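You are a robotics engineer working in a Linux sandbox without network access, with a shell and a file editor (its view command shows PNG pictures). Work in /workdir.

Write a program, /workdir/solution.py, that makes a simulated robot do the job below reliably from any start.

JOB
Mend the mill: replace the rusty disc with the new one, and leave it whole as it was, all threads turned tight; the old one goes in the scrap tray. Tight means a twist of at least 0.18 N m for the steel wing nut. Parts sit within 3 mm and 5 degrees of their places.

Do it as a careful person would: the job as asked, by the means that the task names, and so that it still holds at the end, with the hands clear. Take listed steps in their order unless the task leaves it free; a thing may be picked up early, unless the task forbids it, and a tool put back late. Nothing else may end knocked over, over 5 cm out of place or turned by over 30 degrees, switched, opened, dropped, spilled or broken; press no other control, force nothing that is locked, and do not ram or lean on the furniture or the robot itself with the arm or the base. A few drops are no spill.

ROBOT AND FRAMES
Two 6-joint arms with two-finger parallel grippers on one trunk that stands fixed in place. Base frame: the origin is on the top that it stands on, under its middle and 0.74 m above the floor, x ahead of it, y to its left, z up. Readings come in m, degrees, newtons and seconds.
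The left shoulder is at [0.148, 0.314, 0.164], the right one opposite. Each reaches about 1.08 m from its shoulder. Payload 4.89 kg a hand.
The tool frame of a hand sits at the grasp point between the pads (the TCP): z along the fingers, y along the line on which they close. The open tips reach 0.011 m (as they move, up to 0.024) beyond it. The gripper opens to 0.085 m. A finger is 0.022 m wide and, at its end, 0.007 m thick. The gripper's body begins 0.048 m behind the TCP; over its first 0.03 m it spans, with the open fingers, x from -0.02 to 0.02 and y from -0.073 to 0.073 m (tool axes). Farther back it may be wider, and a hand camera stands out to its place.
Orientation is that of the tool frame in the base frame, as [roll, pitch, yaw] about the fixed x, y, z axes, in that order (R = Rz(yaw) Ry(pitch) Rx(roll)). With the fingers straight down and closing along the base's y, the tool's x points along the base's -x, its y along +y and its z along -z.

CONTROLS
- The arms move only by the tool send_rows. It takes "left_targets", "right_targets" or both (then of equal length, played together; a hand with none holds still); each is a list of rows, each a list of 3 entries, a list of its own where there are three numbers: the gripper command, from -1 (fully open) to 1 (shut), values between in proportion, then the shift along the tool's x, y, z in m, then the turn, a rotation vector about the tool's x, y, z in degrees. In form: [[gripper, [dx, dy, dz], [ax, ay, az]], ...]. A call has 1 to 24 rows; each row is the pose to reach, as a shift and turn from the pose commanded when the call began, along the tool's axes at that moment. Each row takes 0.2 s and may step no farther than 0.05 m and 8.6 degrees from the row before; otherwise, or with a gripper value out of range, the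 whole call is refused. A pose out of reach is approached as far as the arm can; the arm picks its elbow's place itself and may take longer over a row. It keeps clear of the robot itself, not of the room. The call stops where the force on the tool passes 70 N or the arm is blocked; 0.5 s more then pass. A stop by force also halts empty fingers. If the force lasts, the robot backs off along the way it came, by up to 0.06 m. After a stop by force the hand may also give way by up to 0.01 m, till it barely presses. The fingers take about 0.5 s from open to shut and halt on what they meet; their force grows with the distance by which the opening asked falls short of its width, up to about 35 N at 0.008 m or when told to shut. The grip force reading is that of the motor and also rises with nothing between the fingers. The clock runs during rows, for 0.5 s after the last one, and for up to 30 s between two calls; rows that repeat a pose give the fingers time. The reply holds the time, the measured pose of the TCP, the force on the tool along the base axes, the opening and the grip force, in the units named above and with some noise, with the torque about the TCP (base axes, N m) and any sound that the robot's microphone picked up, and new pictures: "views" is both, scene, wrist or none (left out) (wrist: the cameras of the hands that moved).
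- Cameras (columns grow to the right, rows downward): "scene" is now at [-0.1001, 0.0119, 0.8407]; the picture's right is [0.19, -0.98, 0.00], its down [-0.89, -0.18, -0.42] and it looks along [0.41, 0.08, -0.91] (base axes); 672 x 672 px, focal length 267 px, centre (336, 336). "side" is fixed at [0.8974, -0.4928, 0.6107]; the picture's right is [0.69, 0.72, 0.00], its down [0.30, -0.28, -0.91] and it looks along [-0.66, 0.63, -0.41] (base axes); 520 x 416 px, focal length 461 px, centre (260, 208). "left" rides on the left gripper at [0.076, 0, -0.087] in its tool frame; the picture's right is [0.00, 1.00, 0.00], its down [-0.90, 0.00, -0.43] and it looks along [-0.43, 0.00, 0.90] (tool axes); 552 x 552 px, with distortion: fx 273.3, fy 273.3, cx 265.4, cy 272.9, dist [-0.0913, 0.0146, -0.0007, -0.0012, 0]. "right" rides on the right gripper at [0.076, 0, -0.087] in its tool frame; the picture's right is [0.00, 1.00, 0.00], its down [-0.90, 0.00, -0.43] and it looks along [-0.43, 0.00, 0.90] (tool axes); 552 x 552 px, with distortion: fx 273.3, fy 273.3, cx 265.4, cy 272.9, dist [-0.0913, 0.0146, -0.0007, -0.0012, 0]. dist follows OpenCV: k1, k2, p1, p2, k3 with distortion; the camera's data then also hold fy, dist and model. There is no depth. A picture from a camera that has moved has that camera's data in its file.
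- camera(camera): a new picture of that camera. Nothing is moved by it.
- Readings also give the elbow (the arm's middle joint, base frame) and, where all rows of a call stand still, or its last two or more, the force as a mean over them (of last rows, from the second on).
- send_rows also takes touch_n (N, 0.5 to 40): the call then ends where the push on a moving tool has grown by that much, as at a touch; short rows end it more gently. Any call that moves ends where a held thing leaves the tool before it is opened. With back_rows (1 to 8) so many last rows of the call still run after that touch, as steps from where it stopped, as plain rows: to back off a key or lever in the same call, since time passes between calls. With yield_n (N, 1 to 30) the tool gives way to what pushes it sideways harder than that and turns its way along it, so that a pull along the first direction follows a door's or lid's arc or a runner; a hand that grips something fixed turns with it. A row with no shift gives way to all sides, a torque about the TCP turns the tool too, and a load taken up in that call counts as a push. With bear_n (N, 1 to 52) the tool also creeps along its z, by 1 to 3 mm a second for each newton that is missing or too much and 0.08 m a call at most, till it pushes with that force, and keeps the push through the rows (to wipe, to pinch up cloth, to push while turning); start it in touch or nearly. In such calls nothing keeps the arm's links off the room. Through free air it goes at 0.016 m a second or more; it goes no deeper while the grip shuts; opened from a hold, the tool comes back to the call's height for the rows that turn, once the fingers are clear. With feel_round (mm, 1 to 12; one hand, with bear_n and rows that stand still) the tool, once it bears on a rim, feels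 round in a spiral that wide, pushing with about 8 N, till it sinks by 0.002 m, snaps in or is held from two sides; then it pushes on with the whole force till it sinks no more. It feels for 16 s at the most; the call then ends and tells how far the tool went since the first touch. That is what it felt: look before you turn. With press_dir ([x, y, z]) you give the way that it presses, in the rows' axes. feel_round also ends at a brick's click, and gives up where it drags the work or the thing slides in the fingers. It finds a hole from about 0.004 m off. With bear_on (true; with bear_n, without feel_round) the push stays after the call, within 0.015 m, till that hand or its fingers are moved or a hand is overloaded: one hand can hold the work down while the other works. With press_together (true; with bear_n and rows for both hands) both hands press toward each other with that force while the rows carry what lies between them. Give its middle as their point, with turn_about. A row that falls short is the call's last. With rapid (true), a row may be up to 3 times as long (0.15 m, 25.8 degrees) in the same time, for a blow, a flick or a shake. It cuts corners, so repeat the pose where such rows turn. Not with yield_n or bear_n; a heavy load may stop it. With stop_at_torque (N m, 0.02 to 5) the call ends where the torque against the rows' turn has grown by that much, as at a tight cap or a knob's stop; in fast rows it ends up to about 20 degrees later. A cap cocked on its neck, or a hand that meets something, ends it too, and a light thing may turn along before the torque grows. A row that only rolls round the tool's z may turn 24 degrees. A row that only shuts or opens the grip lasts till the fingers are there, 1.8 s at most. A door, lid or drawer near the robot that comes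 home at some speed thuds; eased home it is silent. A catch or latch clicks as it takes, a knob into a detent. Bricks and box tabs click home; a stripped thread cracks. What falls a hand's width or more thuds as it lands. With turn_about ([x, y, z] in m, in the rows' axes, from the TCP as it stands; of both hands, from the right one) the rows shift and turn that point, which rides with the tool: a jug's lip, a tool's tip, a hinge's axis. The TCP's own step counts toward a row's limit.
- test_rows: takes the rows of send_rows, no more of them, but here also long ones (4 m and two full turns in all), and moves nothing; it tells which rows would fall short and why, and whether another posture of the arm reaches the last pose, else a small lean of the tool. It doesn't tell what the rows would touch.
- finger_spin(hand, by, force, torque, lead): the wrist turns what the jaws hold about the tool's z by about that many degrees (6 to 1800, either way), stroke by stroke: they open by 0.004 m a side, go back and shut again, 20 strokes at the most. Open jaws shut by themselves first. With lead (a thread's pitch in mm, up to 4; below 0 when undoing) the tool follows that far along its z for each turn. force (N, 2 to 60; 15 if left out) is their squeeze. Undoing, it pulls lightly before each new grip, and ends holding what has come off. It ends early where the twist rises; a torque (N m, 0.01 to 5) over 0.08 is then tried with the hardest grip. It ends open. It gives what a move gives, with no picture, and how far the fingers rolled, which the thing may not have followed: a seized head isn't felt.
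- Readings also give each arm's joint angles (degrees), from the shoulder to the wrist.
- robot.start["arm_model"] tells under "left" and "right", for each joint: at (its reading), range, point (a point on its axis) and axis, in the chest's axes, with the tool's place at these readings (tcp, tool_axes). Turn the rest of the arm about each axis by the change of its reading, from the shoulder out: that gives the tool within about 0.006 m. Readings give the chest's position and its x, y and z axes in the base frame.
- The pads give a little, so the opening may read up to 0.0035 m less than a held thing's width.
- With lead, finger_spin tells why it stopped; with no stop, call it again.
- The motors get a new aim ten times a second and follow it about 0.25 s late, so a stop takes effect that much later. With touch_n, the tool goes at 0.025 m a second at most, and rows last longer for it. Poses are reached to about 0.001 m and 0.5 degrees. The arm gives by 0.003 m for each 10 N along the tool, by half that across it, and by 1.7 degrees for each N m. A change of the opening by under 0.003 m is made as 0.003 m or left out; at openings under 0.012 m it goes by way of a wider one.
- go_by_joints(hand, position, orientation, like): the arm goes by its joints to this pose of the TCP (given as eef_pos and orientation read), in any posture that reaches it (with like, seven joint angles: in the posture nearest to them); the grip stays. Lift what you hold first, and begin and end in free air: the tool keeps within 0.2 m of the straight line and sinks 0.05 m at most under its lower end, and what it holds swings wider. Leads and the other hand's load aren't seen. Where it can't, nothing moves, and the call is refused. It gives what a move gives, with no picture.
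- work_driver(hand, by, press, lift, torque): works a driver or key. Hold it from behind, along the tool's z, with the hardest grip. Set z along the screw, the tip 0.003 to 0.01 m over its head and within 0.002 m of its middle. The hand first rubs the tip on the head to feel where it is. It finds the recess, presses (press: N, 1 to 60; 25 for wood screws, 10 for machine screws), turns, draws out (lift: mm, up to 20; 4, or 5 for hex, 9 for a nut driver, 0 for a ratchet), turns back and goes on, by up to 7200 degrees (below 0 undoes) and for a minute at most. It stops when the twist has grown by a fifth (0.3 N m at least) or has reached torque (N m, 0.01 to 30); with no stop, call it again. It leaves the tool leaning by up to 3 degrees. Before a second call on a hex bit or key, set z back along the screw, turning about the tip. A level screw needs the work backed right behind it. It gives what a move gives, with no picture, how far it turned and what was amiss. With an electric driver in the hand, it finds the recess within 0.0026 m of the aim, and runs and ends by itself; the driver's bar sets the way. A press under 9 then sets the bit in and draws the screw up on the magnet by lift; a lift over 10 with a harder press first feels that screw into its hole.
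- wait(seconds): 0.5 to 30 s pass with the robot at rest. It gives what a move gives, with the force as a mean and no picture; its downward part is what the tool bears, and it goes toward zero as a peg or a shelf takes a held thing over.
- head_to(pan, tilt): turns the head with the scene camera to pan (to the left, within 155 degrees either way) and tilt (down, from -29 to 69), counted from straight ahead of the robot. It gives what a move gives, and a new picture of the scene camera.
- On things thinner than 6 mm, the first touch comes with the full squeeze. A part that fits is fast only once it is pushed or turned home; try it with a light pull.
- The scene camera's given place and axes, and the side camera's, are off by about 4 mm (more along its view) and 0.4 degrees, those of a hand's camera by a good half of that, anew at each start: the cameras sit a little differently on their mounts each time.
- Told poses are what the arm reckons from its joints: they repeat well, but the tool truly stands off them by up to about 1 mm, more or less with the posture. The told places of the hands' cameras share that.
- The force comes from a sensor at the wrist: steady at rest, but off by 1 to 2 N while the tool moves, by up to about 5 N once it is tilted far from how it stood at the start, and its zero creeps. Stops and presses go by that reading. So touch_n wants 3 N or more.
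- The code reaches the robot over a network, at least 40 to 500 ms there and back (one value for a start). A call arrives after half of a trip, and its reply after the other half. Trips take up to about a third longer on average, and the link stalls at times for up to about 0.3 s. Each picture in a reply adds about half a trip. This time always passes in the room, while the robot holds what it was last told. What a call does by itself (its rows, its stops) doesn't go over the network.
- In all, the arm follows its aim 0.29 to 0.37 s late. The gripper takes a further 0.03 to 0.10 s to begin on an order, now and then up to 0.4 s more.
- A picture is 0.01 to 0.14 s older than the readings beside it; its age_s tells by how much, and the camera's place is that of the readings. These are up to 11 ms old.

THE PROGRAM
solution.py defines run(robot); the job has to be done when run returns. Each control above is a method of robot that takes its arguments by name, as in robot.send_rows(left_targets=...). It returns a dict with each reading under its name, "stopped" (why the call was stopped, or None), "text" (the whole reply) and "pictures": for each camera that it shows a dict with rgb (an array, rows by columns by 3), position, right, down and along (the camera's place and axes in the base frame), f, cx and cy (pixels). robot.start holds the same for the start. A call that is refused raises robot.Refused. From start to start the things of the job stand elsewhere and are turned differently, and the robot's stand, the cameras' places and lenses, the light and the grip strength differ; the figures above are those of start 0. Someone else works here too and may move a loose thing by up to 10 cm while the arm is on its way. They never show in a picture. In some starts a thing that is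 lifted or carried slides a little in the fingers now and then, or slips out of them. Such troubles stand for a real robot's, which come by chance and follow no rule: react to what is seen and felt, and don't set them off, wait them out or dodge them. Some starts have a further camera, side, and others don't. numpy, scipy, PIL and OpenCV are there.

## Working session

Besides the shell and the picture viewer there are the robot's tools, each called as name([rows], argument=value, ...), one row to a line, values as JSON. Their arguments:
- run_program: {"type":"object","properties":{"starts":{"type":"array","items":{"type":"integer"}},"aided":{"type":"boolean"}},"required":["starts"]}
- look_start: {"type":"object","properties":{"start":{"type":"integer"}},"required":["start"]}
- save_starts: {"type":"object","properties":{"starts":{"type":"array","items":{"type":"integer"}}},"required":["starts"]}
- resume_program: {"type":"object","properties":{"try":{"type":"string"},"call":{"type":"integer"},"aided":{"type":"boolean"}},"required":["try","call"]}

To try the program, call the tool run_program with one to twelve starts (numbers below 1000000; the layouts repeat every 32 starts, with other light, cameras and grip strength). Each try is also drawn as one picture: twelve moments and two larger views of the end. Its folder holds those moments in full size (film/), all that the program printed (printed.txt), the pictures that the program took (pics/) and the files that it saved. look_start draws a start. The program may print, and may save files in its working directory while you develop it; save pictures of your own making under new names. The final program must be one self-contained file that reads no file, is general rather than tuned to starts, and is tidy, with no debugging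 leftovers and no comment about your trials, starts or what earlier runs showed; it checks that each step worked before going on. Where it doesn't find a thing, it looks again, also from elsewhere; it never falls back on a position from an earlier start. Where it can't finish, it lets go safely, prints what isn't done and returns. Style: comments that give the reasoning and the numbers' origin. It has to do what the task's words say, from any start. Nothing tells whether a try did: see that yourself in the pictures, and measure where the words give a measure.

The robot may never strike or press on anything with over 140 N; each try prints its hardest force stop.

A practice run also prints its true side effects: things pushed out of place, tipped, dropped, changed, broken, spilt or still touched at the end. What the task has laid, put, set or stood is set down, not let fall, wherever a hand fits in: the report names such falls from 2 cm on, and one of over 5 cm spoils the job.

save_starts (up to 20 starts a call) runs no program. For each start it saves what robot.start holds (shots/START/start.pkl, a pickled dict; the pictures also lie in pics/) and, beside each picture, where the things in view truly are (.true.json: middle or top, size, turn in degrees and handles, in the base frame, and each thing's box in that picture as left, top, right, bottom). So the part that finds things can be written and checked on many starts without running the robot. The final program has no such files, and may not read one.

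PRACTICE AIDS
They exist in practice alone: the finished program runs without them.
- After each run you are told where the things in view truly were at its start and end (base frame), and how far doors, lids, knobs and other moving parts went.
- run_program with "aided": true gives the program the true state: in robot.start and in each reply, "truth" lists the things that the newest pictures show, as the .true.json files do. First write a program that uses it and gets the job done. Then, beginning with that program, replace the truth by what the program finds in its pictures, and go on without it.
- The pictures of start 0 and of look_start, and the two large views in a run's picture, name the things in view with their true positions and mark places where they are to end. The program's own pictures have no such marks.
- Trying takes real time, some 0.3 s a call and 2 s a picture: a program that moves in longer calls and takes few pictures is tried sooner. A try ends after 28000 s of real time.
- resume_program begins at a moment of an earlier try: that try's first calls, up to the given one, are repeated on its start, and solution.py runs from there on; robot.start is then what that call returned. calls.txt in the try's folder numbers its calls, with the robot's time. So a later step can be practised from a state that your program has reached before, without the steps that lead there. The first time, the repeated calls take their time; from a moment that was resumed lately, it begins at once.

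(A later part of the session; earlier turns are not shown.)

```bash
cd /workdir && sed -n 1,420p src/7_job.py
```

```text
# ---------------------------------------------------------------- handling parts

LIFT = 0.01                   # a part is raised this far before it is drawn away
PAD_CORNERS = [(x, 0, tip_reach(0.035)) for x in (-0.011, 0.011)]


def backed(tool, by=0.04):
    return tool @ shift(z=-by)


def raised(tool, by):
    return shift(z=by) @ tool


def pinch_way(tool):
    return [backed(tool), tool, backed(raised(tool, LIFT), 0.02)]


class Handler:
    """Takes parts, sets them down, and gets them back when they have slipped or been moved."""

    def __init__(self, robot):
        self.link = Link(robot)
        self.eyes = Eyes(self.link)
        self.holds = {}                                # part -> its side hold, in which it goes on and off the mill
        self.held = None                               # name, kind and hold of what was pinched last
        self.nooks = []                                # places from which a part had to be shoved

    @property
    def hand(self):
        return self.eyes.hand

    def reach(self, tool, opening, name, by=0.04):
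        """Bring the fingers to something, along their length."""
        hand = self.hand
        hand.travel(backed(tool, by), opening)
        try:
            if hand.line(tool, 0.01, touch_n=8):
                raise Trouble(f"the fingers met something on their way to the {name}")
        except Trouble:
            hand.line(backed(tool, by))
            raise

    def clasp(self, name, gauge):
        """Shut the fingers on something that thick (None: any), and let the arm follow it sideways."""
        hand, opening = self.hand, self.hand.opening
        try:
            hand.grip(0)
            if hand.width < 2.5 * MM or (gauge and abs(hand.width - gauge) > 0.002 + gauge / 10):
                raise Trouble(f"the fingers missed the {name}")
        except Trouble:
            self.let_go(opening)
            raise
        hand.line(hand.aim @ shift(y=(inverse(hand.aim) @ hand.pose)[1, 3]))

    def let_go(self, opening):
        self.held = self.hand.load = None
        self.hand.grip(opening)
        self.hand.line(backed(self.hand.aim))

    def take(self, name, kind, frame, hold, opening, gauge, sink=0):
        self.reach(frame @ hold, opening, name)
        if sink:
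            self.hand.move(-sink * Z)
        self.clasp(name, gauge)
        self.held, self.hand.load = (name, kind, hold), kind.load(hold)

    def pick_up(self, name, *how):
        self.take(name, *how)
        self.link.forget(name)
        self.hand.move(LIFT * Z, 0.005)

    def place(self, name):
        return (self.link.frame(name) if name in self.link.shapes else self.hand.pose)[:3, 3]

    def spots(self, name, insets, berth):
        """Frames on the bare bench, x towards its front edge, each with the room round it.

        The one where the part is now has had its chance.
        """
        points = carry(self.eyes.bench, block(np.negative(insets), np.arange(-0.5, 0.505, 0.01), [0]))
        return [(pose(point, self.eyes.bench[:3, :3]), gap)
                for point, gap in zip(points, self.link.elbow_room(points, [name]))
                if gap > berth and not self.eyes.in_tray(point) and norm(point - self.place(name)) > 0.018]

    def edge_goals(self, name, kind):
        """Pairs of frame and cost where a part can stand to be taken in its side hold.

        In that hold the camera is below the bench's top, so it has to hang beyond the edge, which
        allows 90 mm at most. The nuts get the spots next to the post: they skip far when they slip,
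        and are hard to get at by the arm's foot. The disc leaves room for both.
        """
        aside = 0.29 if kind is DISC else 0
        frames = [spot @ turn(Z, yaw) for spot, _ in self.spots(name, (0.09, 0.075, 0.06), kind.radius + 0.015)
                  for yaw in (0, -15, 15, -30, 30)]
        gaps = self.hand.gaps([self.side_way(name, frame) for frame in frames], kind.opening, [name])
        goals = [(frame, 0.03 * abs(abs(frame[1, 3]) - aside) + 0.1 * (inverse(self.eyes.bench) @ frame)[0, 3]
                  - min(gap, 0.012)) for frame, gap in zip(frames, gaps) if gap > 0.003]
        goals.sort(key=lambda goal: goal[1])
        return goals[:60] + goals[60::7]

    def open_goals(self, name, kind, attitude=np.eye(4)):
        """The same for spots with room all round, where a part is turned any way about the upright."""
        attitude = inverse(kind.ground(attitude)) @ attitude
        spots = [(spot, 0.03 * norm(spot[:3, 3] - self.place(name)) + 0.02 * abs(spot[1, 3]) - 0.2 * min(gap, 0.12))
                 for spot, gap in self.spots(name, (0.08, 0.14, 0.2, 0.26, 0.32), kind.radius + 0.03)[::4]]
        return [(spot @ turn(Z, yaw) @ attitude, cost)
                for spot, cost in sorted(spots, key=lambda spot: spot[1])[:30] for yaw in range(0, 360, 30)]

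    def handy(self, name, goals, pinch):
        """Those of some goals where the hand could take the part by several of some pinches."""
        hand, holds = self.hand, [hold for hold, _ in sorted(pinch.holds, key=lambda entry: entry[1])[:12]]
        gaps = hand.gaps([pinch_way(goal @ hold) for goal, _ in goals for hold in holds], pinch.opening, [name])
        counts = (gaps.reshape(len(goals), len(holds)) > 0).sum(1)
        return [(goal, cost - 0.001 * count) for (goal, cost), count in zip(goals, counts) if count > 1]

    def side_way(self, name, frame):
        tool = frame @ self.holds[name]
        return [backed(tool), tool, raised(tool, 0.03)]

    def landing(self, name, kind, hold, opening, goals, tips=(0, 10, 20, 30)):
        """The best of some goals for a part held so: its frame, the tool's pose and the opening.

        Where the hand can't get low enough, the part is set on its edge and settles by itself. A
        pad's corner may be the first to touch, if by no more than 3 mm.
        """
        tools = {tip: kind.tipped(hold, tip) @ hold for tip in tips}
        drops = {tip: max(-carry(tool, PAD_CORNERS)[:, 2].min(), 0) for tip, tool in tools.items()}

        def way(frame, tip, _):
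            tool = raised(frame @ tools[tip], drops[tip] + 0.002)
            return [raised(tool, 0.033), tool, backed(tool)]
        options = [(frame, tip, cost) for frame, cost in goals for tip in tips if drops[tip] < 0.003]
        frame, tip, _ = self.hand.best(options, way, lambda frame, tip, cost: cost + 0.0006 * tip + 3 * drops[tip],
                                       f"set down the {name}", width=opening, without=[name], low=True)
        return frame, raised(frame @ tools[tip], drops[tip]), opening

    def first_landing(self, name, kind, hold, opening, goals):
        """A landing at one of some goals, or else on the open bench: standing, or as the hand has it now."""
        with suppress(NoRoom):
            return self.landing(name, kind, hold, opening, goals)
        with suppress(NoRoom):
            return self.landing(name, kind, hold, opening, self.open_goals(name, kind))
        return self.landing(name, kind, hold, opening, self.open_goals(name, kind, self.hand.pose @ inverse(hold)), [0])

    def set_down(self, frame, tool, opening):
        """Carry what is held to a landing and lower it until it is felt to stand."""
        hand, (name, kind, _) = self.hand, self.held
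        hand.travel(raised(tool, 0.035))
        felt = (hand.line(raised(tool, 0.006), 3 * MM, touch_n=5)
                or hand.line(raised(tool, -0.02), 0.8 * MM, touch_n=3.5))
        if not felt or hand.pose[2, 3] > tool[2, 3] + 0.02:
            hand.line(raised(tool, 0.035))
            raise Trouble(f"the {name} wasn't felt to stand")
        kind.record(self.link, name, frame)
        self.let_go(opening)

    def transfer(self, name, kind, goals):
        """Move a part from where it rests to one of some goals, or at least a step nearer to that."""
        pinchable = kind is DISC or not on_edge(self.link.frame(name))
        if not (pinchable and self.carry_off(name, kind, goals) or self.shove(name, kind)):
            raise NoRoom(f"there is no room to get at the {name}")

    def carry_off(self, name, kind, goals):
        """Carry a part to one of some goals; False if no pinch has room.

        If none serves for those goals, it is stood up on the open bench, or shifted there as it lies.
        """
        hand, frame = self.hand, self.link.frame(name)
        exact, rough = pinches(kind, frame)

        def plans():
            for some in (goals[:15], goals[15:]):      # the best goals are worth a less handy pinch
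                yield exact, [(goal @ spin, cost) for goal, cost in some for spin in kind.turns]
            yield exact, self.open_goals(name, kind)
            shifted = self.open_goals(name, kind, frame)
            yield rough, self.handy(name, shifted, exact), [0]
            yield rough, shifted, [0]
        for pinch, *where in plans():
            for hold, _ in hand.choices(pinch.holds, lambda hold, _: pinch_way(frame @ hold), lambda _, cost: cost,
                                        pinch.opening, [name], low=True):
                try:
                    landing = self.landing(name, kind, hold, pinch.opening, *where)
                except NoRoom:
                    continue
                self.pick_up(name, kind, frame, hold, pinch.opening, pinch.gauge, pinch.sink)
                hand.line(backed(hand.aim, 0.02))
                self.set_down(*landing)
                return True
        return False

    def shove(self, name, kind):
        """Push a part towards the open bench with shut fingers; False if they have no room.

        A nut that stands on edge is pushed over.
        """
        hand, frame = self.hand, self.link.frame(name)
        place = kind.ground(frame)[:3, 3]
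        self.nooks.append(place)

        def room(push):
            places = place + np.outer((0.3, 0.6, 1), push)
            free = np.minimum(self.link.elbow_room(places, [name], (0.02, 0.11)), -self.link.over_bench(places))
            return np.minimum(free, 0.12).mean()

        def way(start, end, *_):
            return [backed(start, 0.03), start, end, backed(end, 0.03)]
        tools = [(turn(Z, heading) @ low_hold(tilt) @ turn(Z, flip), 5e-5 * tilt)
                 for heading, tilt, flip in product(range(0, 360, 20), (0, 25, 45, 62, 75), (0, 180))]
        options = []
        for heading, length in product(range(0, 360, 30), (0.018, 0.045)):
            ahead, left = turn(Z, heading)[:3, :2].T
            push, rear = length * ahead, ((carry(frame, kind.shape.ends) - place) @ ahead).min()
            gain = room(push)
            if (gain < min(room(0 * Z), 0.06) or norm(place + push - self.nooks[-4:]).min() < 0.012
                    or (kind is NUT and on_edge(frame) and abs(ahead @ frame[:3, 1]) < 0.8)):
                continue
            # The fingers, some 16 mm thick, start behind the part and push at its middle or a little aside of it.
            for back, aside in product((0.011, 0.023), (0, -0.007, 0.007)):
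                start, end = (pose(place + aside * left + along * ahead)
                              for along in (-kind.radius - back, length + rear - 0.008))
                options += [(start @ tool, end @ tool, push, cost + abs(aside) - 0.6 * gain) for tool, cost in tools]
        gaps = hand.gaps([way(*option)[:2] for option in options], 0)      # up to there, the part is in the way too
        for start, end, push, _ in hand.choices([option for option, gap in zip(options, gaps) if gap > 0], way,
                                                lambda *option: option[-1], 0, [name], low=True):
            hand.grip(0)
            self.reach(start, 0, name, 0.03)
            kind.record(self.link, name, pose(push) @ frame)
            hand.line(end, 3 * MM, touch_n=10)
            hand.line(backed(hand.aim, 0.03))
            return True
        return False

    def ready(self, name, kind):
        """See to it that a part stands where its side hold can take it; gives its frame for that."""
        for _ in range(6):
            frame = self.eyes.find(name, kind)
            for frame, in self.hand.choices([(frame @ spin,) for spin in kind.turns if upright(frame)],
                                            lambda frame: self.side_way(name, frame), lambda frame: 0,
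                                            kind.opening, [name], least=0.002):
                return frame
            self.transfer(name, kind, self.edge_goals(name, kind))
        raise Trouble(f"the {name} can't be stood ready")

    def free_hand(self):
        """Set down what is still held, or note where it slipped."""
        if self.held is not None:
            name, kind, hold = self.held
            if self.hand.load is not None:
                self.link.forget(name)
                opening = max(kind.opening, self.hand.width + 0.012)
                self.set_down(*self.first_landing(name, kind, hold, opening, self.edge_goals(name, kind)))
            elif name not in self.link.shapes:
                kind.record(self.link, name, pose((self.hand.pose @ inverse(hold))[:3, 3] * (1, 1, 0)))
            self.held = None


# ---------------------------------------------------------------- the job
# The camera post stands right before the mill, so no hand can face a nut squarely. A hand
# from above turns it like a pawl instead: one open finger pushes the upper wing over, the other
# pushes it down and round, half a turn for each loop. The points (mm from the stud: the second
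# finger's inner face across, the tips up) come from a plane contact model and leave 3 mm of
# play all round; the third number is how far from upright the wing has been pushed by then.
PAWL_WIDTH, WING_HEIGHT = 0.034, 0.0215                # the pads' middle is so far out that they clear the hub
STROKES = ([(-10.5, -14, -25), (-15, 0, -25), (-18, 5, -25), (-21, 9, -25), (-25, 10, -20),
            (-33, 12, 15), (-42, 10, 48), (-48, 7, 68), (-50, 8, 70)],
           [(-46, 11, 70), (-28, 13.5, 70), (-10, 14.5, 70), (-7, 11, 70), (-11, 2, 92),
            (-10.5, -10, 140), (-9, -17, 155)])
FIRST_FREE = (3, 2)           # the point of each stroke that can be reached straight from above
# Open fingers give too much for the last degrees, so shut ones do those: from the side or from
# above, as the wings stand. Their pushing edge goes round the stud at 12.5 mm. Each entry gives the
# wing's angle that suits best, where that edge is from the fingers' middle, and its points.
POKES = ((10, -6.5, [(17.5, 5, -45), (10, 10.5, -25), (0, 12.5, 9), (-6.3, 10.8, 39), (-10.8, 6.3, 69),
                     (-11.7, 4.3, 79)]),
         (85, 6.5, [(-7.5, 19, 30), (-10, 6, 75), (-11.5, 0, 96), (-10.8, -6.3, 129), (-8, -10, 150)]))
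TIGHT = 0.30                  # N m: well over the 0.18 asked, as the reading is good to 0.05
NUTS = {"first nut": 1, "second nut": -1}              # and the side of the shaft that each is on


def finely(rows, angles):
    """The TCP's places along some rows, 0.3 mm apart, and an angle for each."""
    places = np.array(rows)[:, :3, 3]
    lengths = np.r_[0, np.cumsum(norm(np.diff(places, axis=0)))]
    marks = np.arange(0, lengths[-1], 0.3 * MM)
    table = np.column_stack([np.interp(marks, lengths, values) for values in (*places.T, angles)])
    return table[:, :3], table[:, 3]


class Job(Handler):
    def __init__(self, robot):
        super().__init__(robot)
        self.seats = {}                                # part -> its frame on the mill in the side hold
        self.slide = 0.0                               # how far the yoke is out
        self.last_sleeve = 0

    def on_mill(self, side, out, lean=0):
        return self.eyes.mill @ shift(0, side * STUD, out) @ turn(Z, lean)

    @property
    def outward(self):
        return self.eyes.mill[:3, 2]

    def lean_of(self, name):
        return twist(inverse(self.eyes.mill) @ self.seats[name])[2]

    # ---- getting ready

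    def prepare(self):
        """Find the loose things, and make sure before a nut is touched that all parts can be handled."""
        for name, side in NUTS.items():
            NUT.record(self.link, name, self.on_mill(side, 0))
        self.eyes.find("tray", TRAY)
        self.eyes.find("new disc", DISC)
        for name, side in NUTS.items():
            options = product((75, 79, 83), range(-45, 46, 5), (0.017, 0.012, 0.007))
            self.choose_hold(name, NUT, side, THREAD, options, [name])
        self.link.things["open yoke"] = yoke_solids(self.eyes.mill, YOKE_OUT)
        try:
            options = product(range(66, 79, 2), range(-24, 25, 4), (0.013, 0.009))
            self.choose_hold("new disc", DISC, 0, DISC_HOME, options, ["rusty disc", "yoke", *NUTS])
        finally:
            self.link.forget("open yoke")
        self.holds["rusty disc"], self.seats["rusty disc"] = self.holds["new disc"], self.seats["new disc"]

    def way_off(self, kind, tool):
        """From a part's seat to where it is off its stud or shaft, and from there into the open."""
        off = pose(self.outward * (DISC_OUT if kind is DISC else NUT_OFF - THREAD)) @ tool
        return off, raised(off, 0.06) if kind is DISC else backed(off)

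    def choose_hold(self, name, kind, side, out, options, without):
        """Of some tilts, leans and depths, choose the side hold for a part: deep and steep if can be."""
        def way(tilt, lean, depth):
            tool = self.on_mill(side, out, lean) @ side_hold(tilt, kind.pad_height, depth)
            off, clear = self.way_off(kind, tool)
            return [backed(tool), tool, off, (off + clear) / 2, clear, off]
        tilt, lean, depth = self.hand.best(
            list(options), way, lambda tilt, lean, depth: 1e-4 * abs(lean) + 3e-4 * tilt - 0.4 * depth,
            f"handle the {name}", width=[kind.opening] * 2 + [kind.gauge] * 4, without=without)
        self.holds[name], self.seats[name] = side_hold(tilt, kind.pad_height, depth), self.on_mill(side, out, lean)

    # ---- off the mill and on again

    def take_off(self, name, kind, landing, out=0):
        """Draw a part off its stud or shaft, where it sits so far out from its seat, and set it down."""
        hand, hold = self.hand, self.holds[name]
        self.take(name, kind, pose(out * self.outward) @ self.seats[name], hold, kind.opening, kind.gauge)
        # The fingers have centred on it, which tells its seat better than the pictures did.
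        self.seats[name] = pose(-out * self.outward) @ hand.aim @ inverse(hold)
        start, (off, clear) = hand.aim, self.way_off(kind, self.seats[name] @ hold)
        if hand.line(off, 3 * MM, touch_n=14) or hand.line(clear, 5 * MM, touch_n=10):
            if norm(hand.aim[:3, 3] - start[:3, 3]) < norm(off[:3, 3] - start[:3, 3]) - 2 * MM:
                self.let_go(kind.opening)
            raise Trouble(f"the {name} doesn't come free")
        self.link.forget(name)
        self.set_down(*landing)

    def put_on(self, name, kind):
        """Fetch a part and push it onto its stud or shaft, as far as its seat."""
        hand, hold = self.hand, self.holds[name]
        self.pick_up(name, kind, self.ready(name, kind), hold, kind.opening, kind.gauge)
        hand.move((0.03 - LIFT) * Z)
        home = raised(self.seats[name] @ hold, 0.0008)   # the seat was felt with the part hanging low by its play
        off, clear = self.way_off(kind, home)

        def amiss():
            return (hand.pose[:3, 3] - home[:3, 3]) @ self.eyes.mill[:3, :3]
        hand.travel(clear)
        try:
            if hand.line(off, 5 * MM, touch_n=6):
                raise Trouble(f"the {name} met something on its way in")
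            kind.record(self.link, name, self.seats[name])
            hand.line(pose(-0.004 * self.outward) @ home, 1.5 * MM, touch_n=6)
            if amiss()[2] > 0.0035:
                hand.send([hand.aim] * 3, bear_n=8, feel_round=4, press_dir=(-self.outward @ hand.aim[:3, :3]).tolist())
            if abs(amiss()[2]) > 0.0035 or norm(amiss()[:2]) > 0.006:     # too deep or aside, it has gone past
                raise Trouble(f"the {name} doesn't go on")
            self.let_go(kind.opening)
        finally:
            if hand.load is not None:                  # whatever went wrong, it leaves the way it came
                hand.move(self.outward * max((off[:3, 3] - hand.aim[:3, 3]) @ self.outward, 0), 3 * MM)
                hand.line(clear)

    # ---- the nuts

    def pawl(self, side, way, lean, out, points):
        """Tool poses for points of the strokes; way is 1 to undo, and the nut is so far out."""
        tool = side_hold(90, WING_HEIGHT, tip_reach(0) - tip_reach(PAWL_WIDTH))
        return [self.on_mill(side, place, lean) @ shift(up * MM, -way * (across * MM + PAWL_WIDTH / 2), 0) @ tool
                for (across, up, _), place in zip(points, np.broadcast_to(out, len(points)))]

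    def enter_pawl(self, name, way, out, wings):
        """Lower the fingers beside wings that stand at that angle.

        Gives the lean about the stud that keeps the loop best clear, and the stroke that is next.
        """
        side = NUTS[name]

        def poses(lean):
            loop = [p for place in (0, THREAD) for p in self.pawl(side, way, lean, place, STROKES[0] + STROKES[1])]
            return loop + [backed(loop[-1], 0.06)]
        lean, = self.hand.best([(lean,) for lean in range(-30, 31, 5)], poses, lambda lean: 1e-4 * abs(lean),
                               f"turn the {name}", width=PAWL_WIDTH, without=[name])
        stroke = int((way * (wings - lean) + 30) % 180 > 100)
        self.reach(self.pawl(side, way, lean, out, STROKES[stroke])[FIRST_FREE[stroke]], PAWL_WIDTH, name, 0.03)
        return lean, stroke

    def unscrew(self, name, out, wings):
        """Turn a nut off its thread and leave its wings standing as the side hold needs them."""
        hand, side = self.hand, NUTS[name]
        lean, stroke = self.enter_pawl(name, 1, out, wings)
        points = STROKES[stroke][FIRST_FREE[stroke]:] + STROKES[1 - stroke]
        if hand.send(self.pawl(side, 1, lean, out, points), touch_n=35):
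            hand.line(backed(hand.aim))
            raise Trouble(f"the {name} doesn't turn")
        loop = STROKES[stroke] + STROKES[1 - stroke]
        places = np.arange(min(out, THREAD - 0.001) + 0.0005, THREAD + 0.0001, 0.0005)
        rows = [p for place in places for p in self.pawl(side, 1, lean, place, loop)]
        # The last loop leaves the wings just short of the pinch, which so turns the nut on, not back.
        angles = [angle + 180 * (stroke and index >= len(STROKES[1])) for index, (_, _, angle) in enumerate(loop)]
        end = angles[0] + (self.lean_of(name) - lean - 10 - angles[0]) % 180
```

```bash
cd /workdir && sed -n 420,640p src/7_job.py; cat shv.py; cat build.sh
```

```text
        end = angles[0] + (self.lean_of(name) - lean - 10 - angles[0]) % 180
        points = [point for point, angle in zip(loop, angles) if angle <= end]
        points.append([np.interp(end, angles, values) for values in zip(*loop)])
        hand.send(rows + self.pawl(side, 1, lean, THREAD, points))
        hand.line(backed(hand.aim))

    def remove_nut(self, name):
        """Take a nut off, if it is on its stud, and stand it on the bench."""
        seen = self.eyes.on_axis(name, NUT, self.on_mill(NUTS[name], 0), 0.013)
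        if seen is not None:
            landing = self.first_landing(name, NUT, self.holds[name], NUT.opening, self.edge_goals(name, NUT))
            self.unscrew(name, max(seen[0] - 0.002, 0), seen[1])       # spare turns do no harm
            self.take_off(name, NUT, landing, max(seen[0] - THREAD, 0))

    def undo_nut(self, name):
        self.remove_nut(name)
        if self.eyes.floor(NUT, self.eyes.find(name, NUT)[:3, 3]):     # fallen into the tray or onto the new disc
            self.ready(name, NUT)

    def run_down(self, name, wings, done):
        """Turn a nut on, with so many strokes done, until it is felt to seat.

        Gives the wings' angle and the strokes done by then. 24 run it down its thread. Each also
        draws it inwards, in case it hangs short of the thread's beginning.
        """
        hand, side = self.hand, NUTS[name]
        lean, stroke = self.enter_pawl(name, -1, max(THREAD * (1 - done / 24), 0), wings)
        points = np.array(STROKES[stroke][FIRST_FREE[stroke]:])
        for count in range(done, 44):
            outs = THREAD * (1 - count / 24) - 0.0025 * (points[:, 2] - points[0, 2]) / 90
            rows = self.pawl(side, -1, lean, np.maximum(outs, 0), points)
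            if hand.send(rows, touch_n=10):
                way, angles = finely(rows, points[:, 2])
                wings = lean - angles[np.argmin(norm(way - hand.pose[:3, 3]))] + 5     # the finger has given a little
                hand.line(backed(pose(hand.pose[:3, 3], hand.aim[:3, :3])))
                return wings, count + 1
            stroke = 1 - stroke
            points = np.array(STROKES[stroke])
        hand.line(backed(hand.aim))
        raise Trouble(f"the {name} doesn't catch its thread")

    def press_wing(self, nut, edge, way, rest):
        """Creep on along a way until the nut is tight; False if the way ends first.

        The twist is the force at the wrist times its lever, which is taken to end at the fingers'
        pushing edge (given in the tool frame), the least that it can be. The arm gives by some
        millimetres meanwhile, so it is steered back onto the way.
        """
        hand, torque = self.hand, 0.0
        for _ in range(40):
            at = int(np.argmin(norm(way - hand.pose[:3, 3])))
            if at >= len(way) - 4:
                return False
            step = (unit(way[at + 4] - way[at]) * np.interp(torque, (0, TIGHT), (2.5 * MM, 0.8 * MM))
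                    + 0.8 * (way[at] - hand.pose[:3, 3]))
            force = (hand.force(pose(step) @ hand.aim) - rest) @ nut[:3, :3]
            torque = np.cross(carry(inverse(nut) @ hand.pose, edge), force)[2]
            if torque > TIGHT or norm(force) > 50:
                break
        return torque > TIGHT

    def poke(self, name, wings):
        """Push on a wing that stands at about that angle. Gives its new angle, or None once the nut is tight."""
        hand, side = self.hand, NUTS[name]

        def poses(lean, _, edge, points):
            nut, tool = self.on_mill(side, 0, lean), side_hold(90, WING_HEIGHT, 0)
            return [nut @ shift(up * MM, (across - edge) * MM, 0) @ tool for across, up, _ in points]

        def amiss(lean, best, *_):
            return abs((lean - wings - best + 90) % 180 - 90)
        hand.grip(0)
        lean, _, edge, points = how = hand.best(
            [(lean, *poke) for lean in range(-40, 41, 5) for poke in POKES if amiss(lean, *poke) < 45],
            lambda *how: [backed(poses(*how)[0], 0.03), *poses(*how)[:4], poses(*how)[-1]],
            lambda *how: 5e-6 * amiss(*how) ** 2 + 1e-4 * abs(how[0]),
            f"tighten the {name}", width=0, without=[name, "studs"])
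        rows = poses(*how)
        self.reach(rows[0], 0, name, 0.03)
        rest, (way, angles) = hand.force(hand.aim), finely(rows, [angle for _, _, angle in points])
        tight = (hand.send(rows[1:], touch_n=5)
                 and self.press_wing(self.on_mill(side, 0), (0, -edge * MM, tip_reach(0)), way, rest))
        at = int(np.argmin(norm(way - hand.pose[:3, 3])))
        hand.line(pose(way[max(at - 6, 0)], hand.aim[:3, :3]))
        hand.line(backed(hand.aim))
        return None if tight else lean - angles[at]

    def tighten(self, name):
        wings, strokes = self.lean_of(name), 0
        for _ in range(4):
            wings, strokes = self.run_down(name, wings, strokes)
            wings = self.poke(name, wings)
            if wings is None and strokes > 18:
                return NUT.record(self.link, name, self.on_mill(NUTS[name], 0))
            if wings is None:
                break
        raise Trouble(f"the {name} jams on its way down")

    def fit_nut(self, name):
        self.remove_nut(name)                          # a try that failed may have left it half on
        self.put_on(name, NUT)
        self.tighten(name)
        seen = self.eyes.on_axis(name, NUT, self.on_mill(NUTS[name], 0), 0.013)
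        if seen is not None and seen[0] > 0.0025:
            raise Trouble(f"the {name} is tight, but not down on the yoke")

    # ---- the yoke and the discs

    def slide_yoke(self, goal):
        """Slide the yoke along its studs by a sleeve, between the bar and the disc."""
        hand = self.hand

        def tool(side, tilt, lean, slide):
            return self.on_mill(side, slide, lean) @ side_hold(tilt, -0.024, 0.011)

        def poses(*grasp):
            first, last = tool(*grasp, self.slide), tool(*grasp, goal)
            return [backed(first), first, last, backed(last)]
        # Pushed off its middle it may wedge like a drawer; then the other sleeve is tried.
        grasp = hand.best(list(product((-1, 1), (75, 85), (-15, 0, 15))), poses,
                          lambda side, tilt, lean: 2e-4 * abs(lean) - 1e-4 * tilt + 0.01 * (side == self.last_sleeve),
                          "slide the yoke", width=0.03, without=["yoke", "studs"])
        self.reach(tool(*grasp, self.slide), 0.03, "yoke")
        self.clasp("yoke", 0.0155)
        start = hand.pose[:3, 3]
        stopped = hand.move(self.outward * ((goal or -0.008) - self.slide), 3 * MM, touch_n=16)
        self.slide += (hand.pose[:3, 3] - start) @ self.outward
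        there = abs(self.slide - goal) < 0.0025 if goal else stopped and self.slide < 0.003
        self.slide, self.last_sleeve = (goal, 0) if there else (max(self.slide, 0), grasp[0])
        self.link.record("yoke", YOKE, self.on_mill(0, self.slide), yoke_solids(self.eyes.mill, self.slide))
        self.let_go(0.03)
        if not there:
            raise Trouble("the yoke sticks on its studs")

    def remove_disc(self, name, goals):
        """Draw a disc off the shaft and set it down, at one of some goals if can be. False if it isn't on."""
        seen = self.eyes.on_axis(name, DISC, self.on_mill(0, DISC_HOME), 0.03)
        if seen is not None:
            landing = self.first_landing(name, DISC, self.holds[name], DISC.opening, goals())
            self.take_off(name, DISC, landing, seen[0] if seen[0] > 0.0025 else 0)
            self.seats["new disc"] = self.seats[name]
        return seen is not None

    def scrap_disc(self):
        def tray():
            return [(self.eyes.find("tray", TRAY) @ shift(z=TRAY_FLOOR), 0)]
        laid = self.remove_disc("rusty disc",
                                lambda: [(goal @ spin, cost) for goal, cost in tray() for spin in DISC.turns])
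        for _ in range(5):
            goals = tray()
            # One that has only fallen in is lifted and laid in properly.
            if self.eyes.in_tray(carry(self.eyes.find("rusty disc", DISC), DISC.shape.middle)) and laid:
                return
            self.transfer("rusty disc", DISC, goals)
            laid = True
        raise Trouble("the rusty disc doesn't get into the tray")

    def fit_disc(self):
        self.remove_disc("new disc", lambda: self.edge_goals("new disc", DISC))
        self.put_on("new disc", DISC)

    # ---- all of it

    def steps(self):
        return [("find the mill", self.eyes.survey),
                ("find the new disc and the tray", self.prepare),
                ("stand the new disc ready", lambda: self.ready("new disc", DISC)),
                *((f"take off the {name}", partial(self.undo_nut, name)) for name in NUTS),
                ("draw the yoke back", partial(self.slide_yoke, YOKE_OUT)),
                ("lay the rusty disc in the tray", self.scrap_disc),
                ("put the new disc on the shaft", self.fit_disc),
                ("push the yoke home", partial(self.slide_yoke, 0)),
                *((f"screw the {name} on tight", partial(self.fit_nut, name)) for name in reversed(NUTS))]

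    def persist(self, step):
        """Tells whether a step got done within a few tries. Each begins by looking how things stand.

        A slip is no fault of the way that was chosen, so it counts for little.
        """
        failures = 0
        while failures < 9:
            self.link.doubt = 0.003 * min(int(failures), 5)
            try:
                self.free_hand()
                step()
                return True
            except (Trouble, np.linalg.LinAlgError) as trouble:       # a fit, too, can break down on a poor picture
                print(f"Trouble: {trouble}.")
                failures += 0.25 if isinstance(trouble, Slip) else 1
        return False

    def stand_clear(self):
        """Leave the hand empty and above everything."""
        hand = self.hand
        if hand is None:
            return
        with suppress(Trouble):
            self.free_hand()
        with suppress(Trouble):
            if hand.load is not None:                  # no landing was found: lower it onto what is below
                hand.move(-hand.pose[2, 3] * Z, 0.004, touch_n=5)
                self.let_go(hand.width + 0.012)
            self.eyes.look(carry(self.eyes.mill, (0, 0, 0)), 0.35)


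def run(robot):
    job = Job(robot)
    steps = job.steps()
    while steps and job.persist(steps[0][1]):
        del steps[0]
    job.stand_clear()
    print("Not done: " + "; ".join(what for what, _ in steps) + "." if steps else "The mill is mended.")
from h import *
def state(run,call,name,frame=None):
    L=sh2.load(run);k=min(i for i,s in enumerate(L) if s['call']>call and name in s['frames']);k0=max(i for i,s in enumerate(L) if s['call']<=call)
    n=int(run.split('start')[1]);mk=mock.Mock;mock.Mock=lambda a,g:mk(n%32,g)
    job,L=rebuild(run,k0,L);mock.Mock=mk;e=job.eyes
    views=[view_of(job,s) for s in L[k0-1:k0+1]];t=[x for x in L[k0]['truth'] if 'nut' in x['name']]
    p=min((np.array(x['centre']) for x in t),key=lambda c:norm(c[:2]-frame));q,f=e.resting(views,name,NUT,p,.012);NUT.record(job.link,name,f)
    job.holds[name]=side_hold(79,.024,.012)
    return job,f
Hand.allows=lambda *a:True
class Stop(Exception): pass
CASES=[('052_start272',359,'second nut',(.044,.074)),('052_start272',694,'second nut',(.049,.074)),('052_start221',400,'first nut',(.082,-.333)),('052_start221',650,'first nut',(.05,-.327)),('052_start195',420,'first nut',(.11,-.335))]
if __name__=='__main__':
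  for c in CASES:
    job,f=state(*c);name=c[2];print(c,f[:3,3]*1e3,'x',f[:3,0],'z',f[:3,2])
    def line(s,goal,*a,**k):
        if k.get('touch_n')==10:
            B=gripper_balls(0);B=B[B[:,2]>-.005];P=carry(f,NUT.shape.ends).reshape(-1,3)
            g=[(norm(carry(p,B[:,:3])[:,None]-P)-B[:,3,None]).min() for p in straight(s.aim,goal,.003)]
            print('  shove',(goal-s.aim)[:3,3]*1e3,'tool z',goal[:3,2],'gaps',(np.array(g)*1e3).round());raise Stop
        s.aim=goal
    Hand.line=line;Hand.travel=lambda s,g,o=None:setattr(s,'aim',g)
    def pick(s,name,kind,frame,hold,*a): print('  pick tilt %.0f'%np.degrees(np.arccos(-(frame@hold)[2,2])),(frame@hold)[:3,2],a,'gap',s.hand.gaps([pinch_way(frame@hold)],a[0],[name])*1e3);raise Stop
    Handler.pick_up=pick
    for fn in (lambda:job.carry_off(name,NUT,job.edge_goals(name,NUT)),lambda:job.shove(name,NUT)):
        t=time.time()
        try: print('  ',fn())
        except Stop: pass
        print('     cpu %.1f'%(time.time()-t))
#!/bin/bash
# build.sh [extra files]: concatenates the modules into solution.py
cd /workdir; cat "$@" > solution.py; python3 -m py_compile solution.py && wc -l solution.py
```

```bash
cd /workdir && cat src/1_base.py src/3_hand.py
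```

```text
"""Mend a hand mill: swap its rusty grinding disc for the new one.

Two wing nuts clamp a yoke over the disc. One arm does the work while the other stands aside:

1. It finds the mill, the new disc and the scrap tray with its hand camera.
2. It winds both nuts off and stands them by the bench's edge.
3. It draws the yoke back on its studs, lifts the rusty disc out and lays it in the tray.
4. It pushes the new disc onto the shaft and the yoke home.
5. It winds both nuts on again and tightens them, measuring the twist with the wrist's force sensor.

The robot's camera post and the arm's own foot leave little room, and the controller doesn't know
the room, so the program has its own model of both and plans every way. Each step checks its result;
after a slip or a miss it looks where things are now and begins again.
"""

from collections import namedtuple
from contextlib import suppress
from functools import partial, reduce
from itertools import chain, product

import cv2
import numpy as np
from scipy import ndimage
from scipy.spatial import ConvexHull
from scipy.spatial.transform import Rotation

# Lengths are in metres and angles in degrees; a pose is a 4 x 4 matrix.
MM = 0.001
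X, Y, Z = np.eye(3)


class Trouble(Exception):
    """A step went wrong; the text says how. A new look and a new try may mend it."""


class NoRoom(Trouble):
    """No pose or way keeps clear of everything. Nothing has moved."""


class Slip(Trouble):
    """What was held has left the fingers, or its place between them."""


# ---------------------------------------------------------------- geometry

def norm(v):
    return np.sqrt(np.einsum("...i,...i->...", v, v))


def unit(v):
    v = np.asarray(v, float)
    return v / np.maximum(norm(v), 1e-12)[..., None]


def pose(place=(0, 0, 0), axes=np.eye(3)):
    result = np.eye(4)
    result[:3, :3], result[:3, 3] = axes, place
    return result


def shift(x=0.0, y=0.0, z=0.0):
    return pose((x, y, z))


def turn(axis, angle):
    return pose(axes=Rotation.from_rotvec(unit(axis) * np.radians(angle)).as_matrix())


def aimed(place, z, x):
    """The pose whose z is given and whose x is as near as can be to the one given."""
    z = unit(z)
    x = unit(x - z * np.dot(x, z))
    return pose(place, np.column_stack([x, np.cross(z, x), z]))


def inverse(a):
    return np.linalg.inv(a)


def carry(a, points):
    """Points given in the frame of pose a, in the frame that a is given in."""
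    return np.asarray(points, float) @ a[:3, :3].T + a[:3, 3]


def twist(a):
    """The rotation vector of a pose, or of each of many."""
    return np.degrees(Rotation.from_matrix(a[..., :3, :3]).as_rotvec())


def straight(a, b, step, angle=8.0):
    """Evenly spaced poses on the straight way from a (left out) to b."""
    move, spin = b[:3, 3] - a[:3, 3], twist(inverse(a) @ b)
    count = int(max(1, np.ceil(norm(move) / step), np.ceil(norm(spin) / angle)))
    return [pose(move * t) @ a @ turn(spin, norm(spin) * t) for t in np.arange(1, count + 1) / count]


# A solid is a function that gives the signed distance of points from it.

def capsule(a, b, radius):
    a, way = np.asarray(a, float), np.subtract(b, a)

    def distance(points):
        off = points - a
        part = np.clip(off @ way / max(way @ way, 1e-12), 0, 1)
        return norm(off - part[..., None] * way) - radius
    return distance


def outside(*beyond):
    """Distance from a body, given how far points lie beyond each of its square-set faces."""
    return np.sqrt(sum(np.maximum(b, 0) ** 2 for b in beyond)) + np.minimum(reduce(np.maximum, beyond), 0)


def cylinder(a, b, radius):
    middle, axis, half = np.add(a, b) / 2, unit(np.subtract(b, a)), norm(np.subtract(b, a)) / 2

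    def distance(points):
        off = points - middle
        along = off @ axis
        return outside(np.abs(along) - half, norm(off - along[..., None] * axis) - radius)
    return distance


def box(frame, low, high):
    back, middle, half = inverse(frame), np.add(low, high) / 2, np.subtract(high, low) / 2

    def distance(points):
        return outside(*np.moveaxis(np.abs(carry(back, points) - middle) - half, -1, 0))
    return distance


# ---------------------------------------------------------------- moving a hand

def thinned(poses, count):
    """At most so many of the poses, the last one among them."""
    return [poses[index] for index in np.unique(np.linspace(len(poses) - 1, 0, count).round().astype(int))]


class Link:
    """The robot, with its newest readings and the solids that stand round it."""

    def __init__(self, robot):
        self.robot, self.latest = robot, robot.start
        self.things = {}                               # name -> solids, to keep clear of
        self.shapes = {}                               # name -> shape and frame, for what pictures show
        self.over_bench = None                         # the space above the bench, as a solid
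        self.random = np.random.default_rng(0)
        self.doubt = 0.0                               # how much chance enters into choices, so that a new try differs
        self.hands = {name: Hand(self, name) for name in ("left", "right")}

    def call(self, control, **arguments):
        try:
            reply = getattr(self.robot, control)(**arguments)
        except self.robot.Refused as refusal:
            raise Trouble(f"the robot refused a move ({refusal})") from None
        self.latest = {**self.latest, **reply}         # a picture comes without readings
        return reply

    def record(self, name, shape, frame, solids):
        self.things[name], self.shapes[name] = solids, (shape, frame)

    def forget(self, name):
        self.things.pop(name, None)
        self.shapes.pop(name, None)

    def frame(self, name):
        return self.shapes[name][1]

    def solids(self, without=()):
        return [solid for name, solids in self.things.items() if name not in without for solid in solids]

    def elbow_room(self, points, without=(), heights=(0.02,)):
        """How far it is to all that stands on the bench, from some points taken at those heights."""
        solids = self.solids(("room", *without)) + post_solids() + [hand.arm.foot() for hand in self.hands.values()]
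        return np.min([solid(points * (1, 1, 0) + height * Z) for solid in solids for height in heights], 0)

    def peril(self, points):
        """How bad it is to carry a part at some points: if it slips, it skips by a third of its fall."""
        height = np.maximum(points[:, 2], 0.02)
        free = np.minimum(self.elbow_room(points) - 0.04, -self.over_bench(points) - 0.01)
        return 1 + 25 * height + 5 * np.exp(-np.maximum(free, 0) / (0.3 * height))


class Hand:
    """One arm with its gripper and camera."""

    def __init__(self, link, name):
        self.link, self.name, self.arm = link, name, Arm(link.latest, name)
        self.aim = self.pose                           # the pose commanded last; rows count from it
        self.opening = FULL_WIDTH                      # the width commanded last
        self.load = None                               # balls round what it holds, in the tool frame
        self.mount_error = np.eye(4)                   # how the camera sits off its told place

    def reading(self, name):
        return np.array(self.link.latest[f"{self.name}_{name}"], float)

    @property
    def pose(self):
        return pose(self.reading("eef_pos"),
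                    Rotation.from_euler("xyz", self.reading("orientation"), degrees=True).as_matrix())

    @property
    def joints(self):
        return np.delete(self.reading("joint angles"), 2)

    @property
    def width(self):
        return float(self.reading("width"))

    @property
    def other(self):
        return next(hand for hand in self.link.hands.values() if hand is not self)

    @property
    def solids(self):
        return self.arm.solids(self.joints, self.width)

    def room(self, width=None, load=None, without=()):
        """A function that gives the gap round this arm for postures, as things stand now."""
        balls = gripper_balls(self.width if width is None else width)
        body, things = post_solids() + self.other.solids, self.link.solids(without)
        if load is None:
            return lambda joints: self.arm.room(joints, balls, body, things)
        # A load is kept over the bench, where it can be found again if it slips.
        return lambda joints: np.fmin(self.arm.room(joints, np.vstack([balls, load]), body, things),
                                      -self.link.over_bench(self.arm.tools(joints)[:, :3, 3]) - 0.02)

    def gaps(self, ways, width, without=()):
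        """The least gap round the arm along each of some ways (equally long lists of poses).

        width is the fingers' opening: one for all poses of a way, or one for each.
        """
        if not len(ways):
            return np.zeros(0)
        joints = self.arm.solve(ways).reshape(len(ways), -1, 6)
        # A joint that would have to unwind by a full turn on the way rules that way out.
        gaps = np.where((np.abs(np.diff(joints, axis=1)) > 90).any((1, 2)), -1.0, 1.0)
        for step, opening in enumerate(np.broadcast_to(width, joints.shape[1])):
            left = gaps > 0
            gaps[left] = np.minimum(gaps[left], self.room(opening, without=without)(joints[left, step]))
        return gaps

    def choices(self, options, way, cost, width, without=(), enough=0.012, least=0, low=False):
        """The options whose ways are clear, by most room (up to enough) less their cost (in m).

        On a low way the bench is always near the finger tips, so there it counts for less.
        """
        ways = np.array([way(*option) for option in options])
        gaps = self.gaps(ways, width, without)
        clear = np.flatnonzero(gaps > least)
        if low:
            gaps[clear] = np.minimum(4 * gaps[clear], self.gaps(ways[clear], width, ("room", *without)))
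        merit = np.minimum(gaps, enough) + self.link.doubt * self.link.random.random(len(gaps))
        for index in sorted(clear, key=lambda index: cost(*options[index]) - merit[index])[:25]:
            poses = ways[index]
            # Ask the controller too, for a way 2 mm nearer to the pole or the foot than is planned.
            offs = [(np.array([(-0.04, 0, 0), self.arm.shoulder]) - carry(p, -0.09 * Z)) * (1, 1, 0) for p in poses]
            nearer = [pose(2 * MM * unit(min(off, key=norm))) @ p for off, p in zip(offs, poses)]
            lead = self.route(nearer[0], self.room(without=self.link.things))
            if lead is not None and self.allows(thinned(lead, 12) + thinned(nearer, 12)):
                yield options[index]

    def best(self, options, way, cost, purpose, **what):
        for option in self.choices(options, way, cost, **what):
            return option
        raise NoRoom(f"there is no room to {purpose}")

    def rows(self, poses):
        rows, grip, last = [], 1 - 2 * self.opening / FULL_WIDTH, np.zeros(3)
        for step in inverse(self.aim) @ np.array(poses):
            spin = twist(step)                         # past half a turn it has to go on, not flip over
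            last = min((spin + whole * unit(spin) for whole in (0, -360, 360)), key=lambda v: norm(v - last))
            rows.append([grip, step[:3, 3].tolist(), last.tolist()])
        return {f"{self.name}_targets": rows}

    def allows(self, poses):
        """Whether the controller, which has a check of its own, would play these poses."""
        try:
            return "fall short" not in self.link.robot.test_rows(**self.rows(thinned(poses, 24)))["text"]
        except self.link.robot.Refused:
            return False

    def send(self, poses, **options):
        """Play the poses as rows. Tells whether a stop that was asked for ended them early."""
        for first in range(0, len(poses), 24):
            part = poses[first:first + 24]
            reply = self.link.call("send_rows", **self.rows(part), **options)
            why = reply["stopped"] or ("a pose was out of reach" if "out of reach" in reply["text"] else "")
            if "row's line" in why:                    # a touch leaves the aim on the way
                way = [p for a, b in zip([self.aim] + part, part) for p in straight(a, b, 0.2 * MM)]
                self.aim = min(way, key=lambda p, at=self.pose: norm(p[:3, 3] - at[:3, 3]))
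            else:
                self.aim = self.pose if why or "bear_n" in options else part[-1]
            if self.load is not None and ("left the tool" in why or self.width < 2 * MM):
                self.check_load()
            if any(word in why for word in ("its limit", "blocked", "out of reach")):
                raise Trouble(why)
            if why:
                return True
        return False

    def check_load(self):
        """The load has moved in the fingers: shut them to feel whether it is gone."""
        load, self.load = self.load, None
        self.grip(0)
        if self.width < 2 * MM:
            raise Slip("a part slipped out of the fingers")
        self.load = load
        raise Slip("a part shifted in the fingers")

    def line(self, goal, step=0.015, **options):
        return self.send(straight(self.aim, goal, step), **options)

    def move(self, by, step=0.015, **options):
        return self.line(pose(by) @ self.aim, step, **options)

    def grip(self, width):
        self.opening = width
        self.send([self.aim])

    def route(self, goal, room, *how):
        """Rows along a planned way to a pose, or None."""
        start, end = self.arm.solve([self.aim, goal])
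        start = self.joints if np.isnan(start[0]) else start
        way = plan(self.arm, start, end, room, *how) if room(end)[0] > 0 else None
        if way is None:
            return None
        # The arm lags and so cuts corners: rows are no longer than the gap round it allows.
        way = np.vstack([between(a, b, 2 * MM) for a, b in zip(way, way[1:])])
        tools, stride = self.arm.tools(way), np.clip(room(way), 0.015, 0.042)
        poses, last = [self.aim], way[0]
        for joints, tool, most in zip(way, tools, stride):
            step = inverse(poses[-1]) @ tool
            if (norm(step[:3, 3]) > most or norm(twist(step)) > 7.0
                    or norm((joints - last) * SWEEP) > 1.5 * most):
                poses.append(tool)
                last = joints
        return poses[1:] + straight(poses[-1], goal, 0.045, 8.4)

    def travel(self, goal, opening=None):
        """Go to a pose through free air; the fingers may change meanwhile."""
        if opening is not None:
            self.opening = opening
        room = self.room(max(self.width, self.opening), self.load)
        for seed in range(4):
            poses = self.route(goal, room, seed, None if self.load is None else self.link.peril)
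            if poses is not None and self.allows(poses):
                self.send(poses)
                return self.settle()
        raise NoRoom(f"no free way was found for the {self.name} arm")

    def settle(self):
        """In free air, take out what the tool is off its aim, so that errors don't add up."""
        goal, off = self.aim, inverse(self.aim) @ self.pose
        if norm(off[:3, 3]) > 0.8 * MM or norm(twist(off)) > 0.5:
            self.aim = self.pose
            self.line(goal)

    def force(self, goal):
        """Go to a pose close by and give the force on the tool there, as a mean over 0.6 s."""
        self.send([goal] * 4)
        return self.reading("wrist_force")
```

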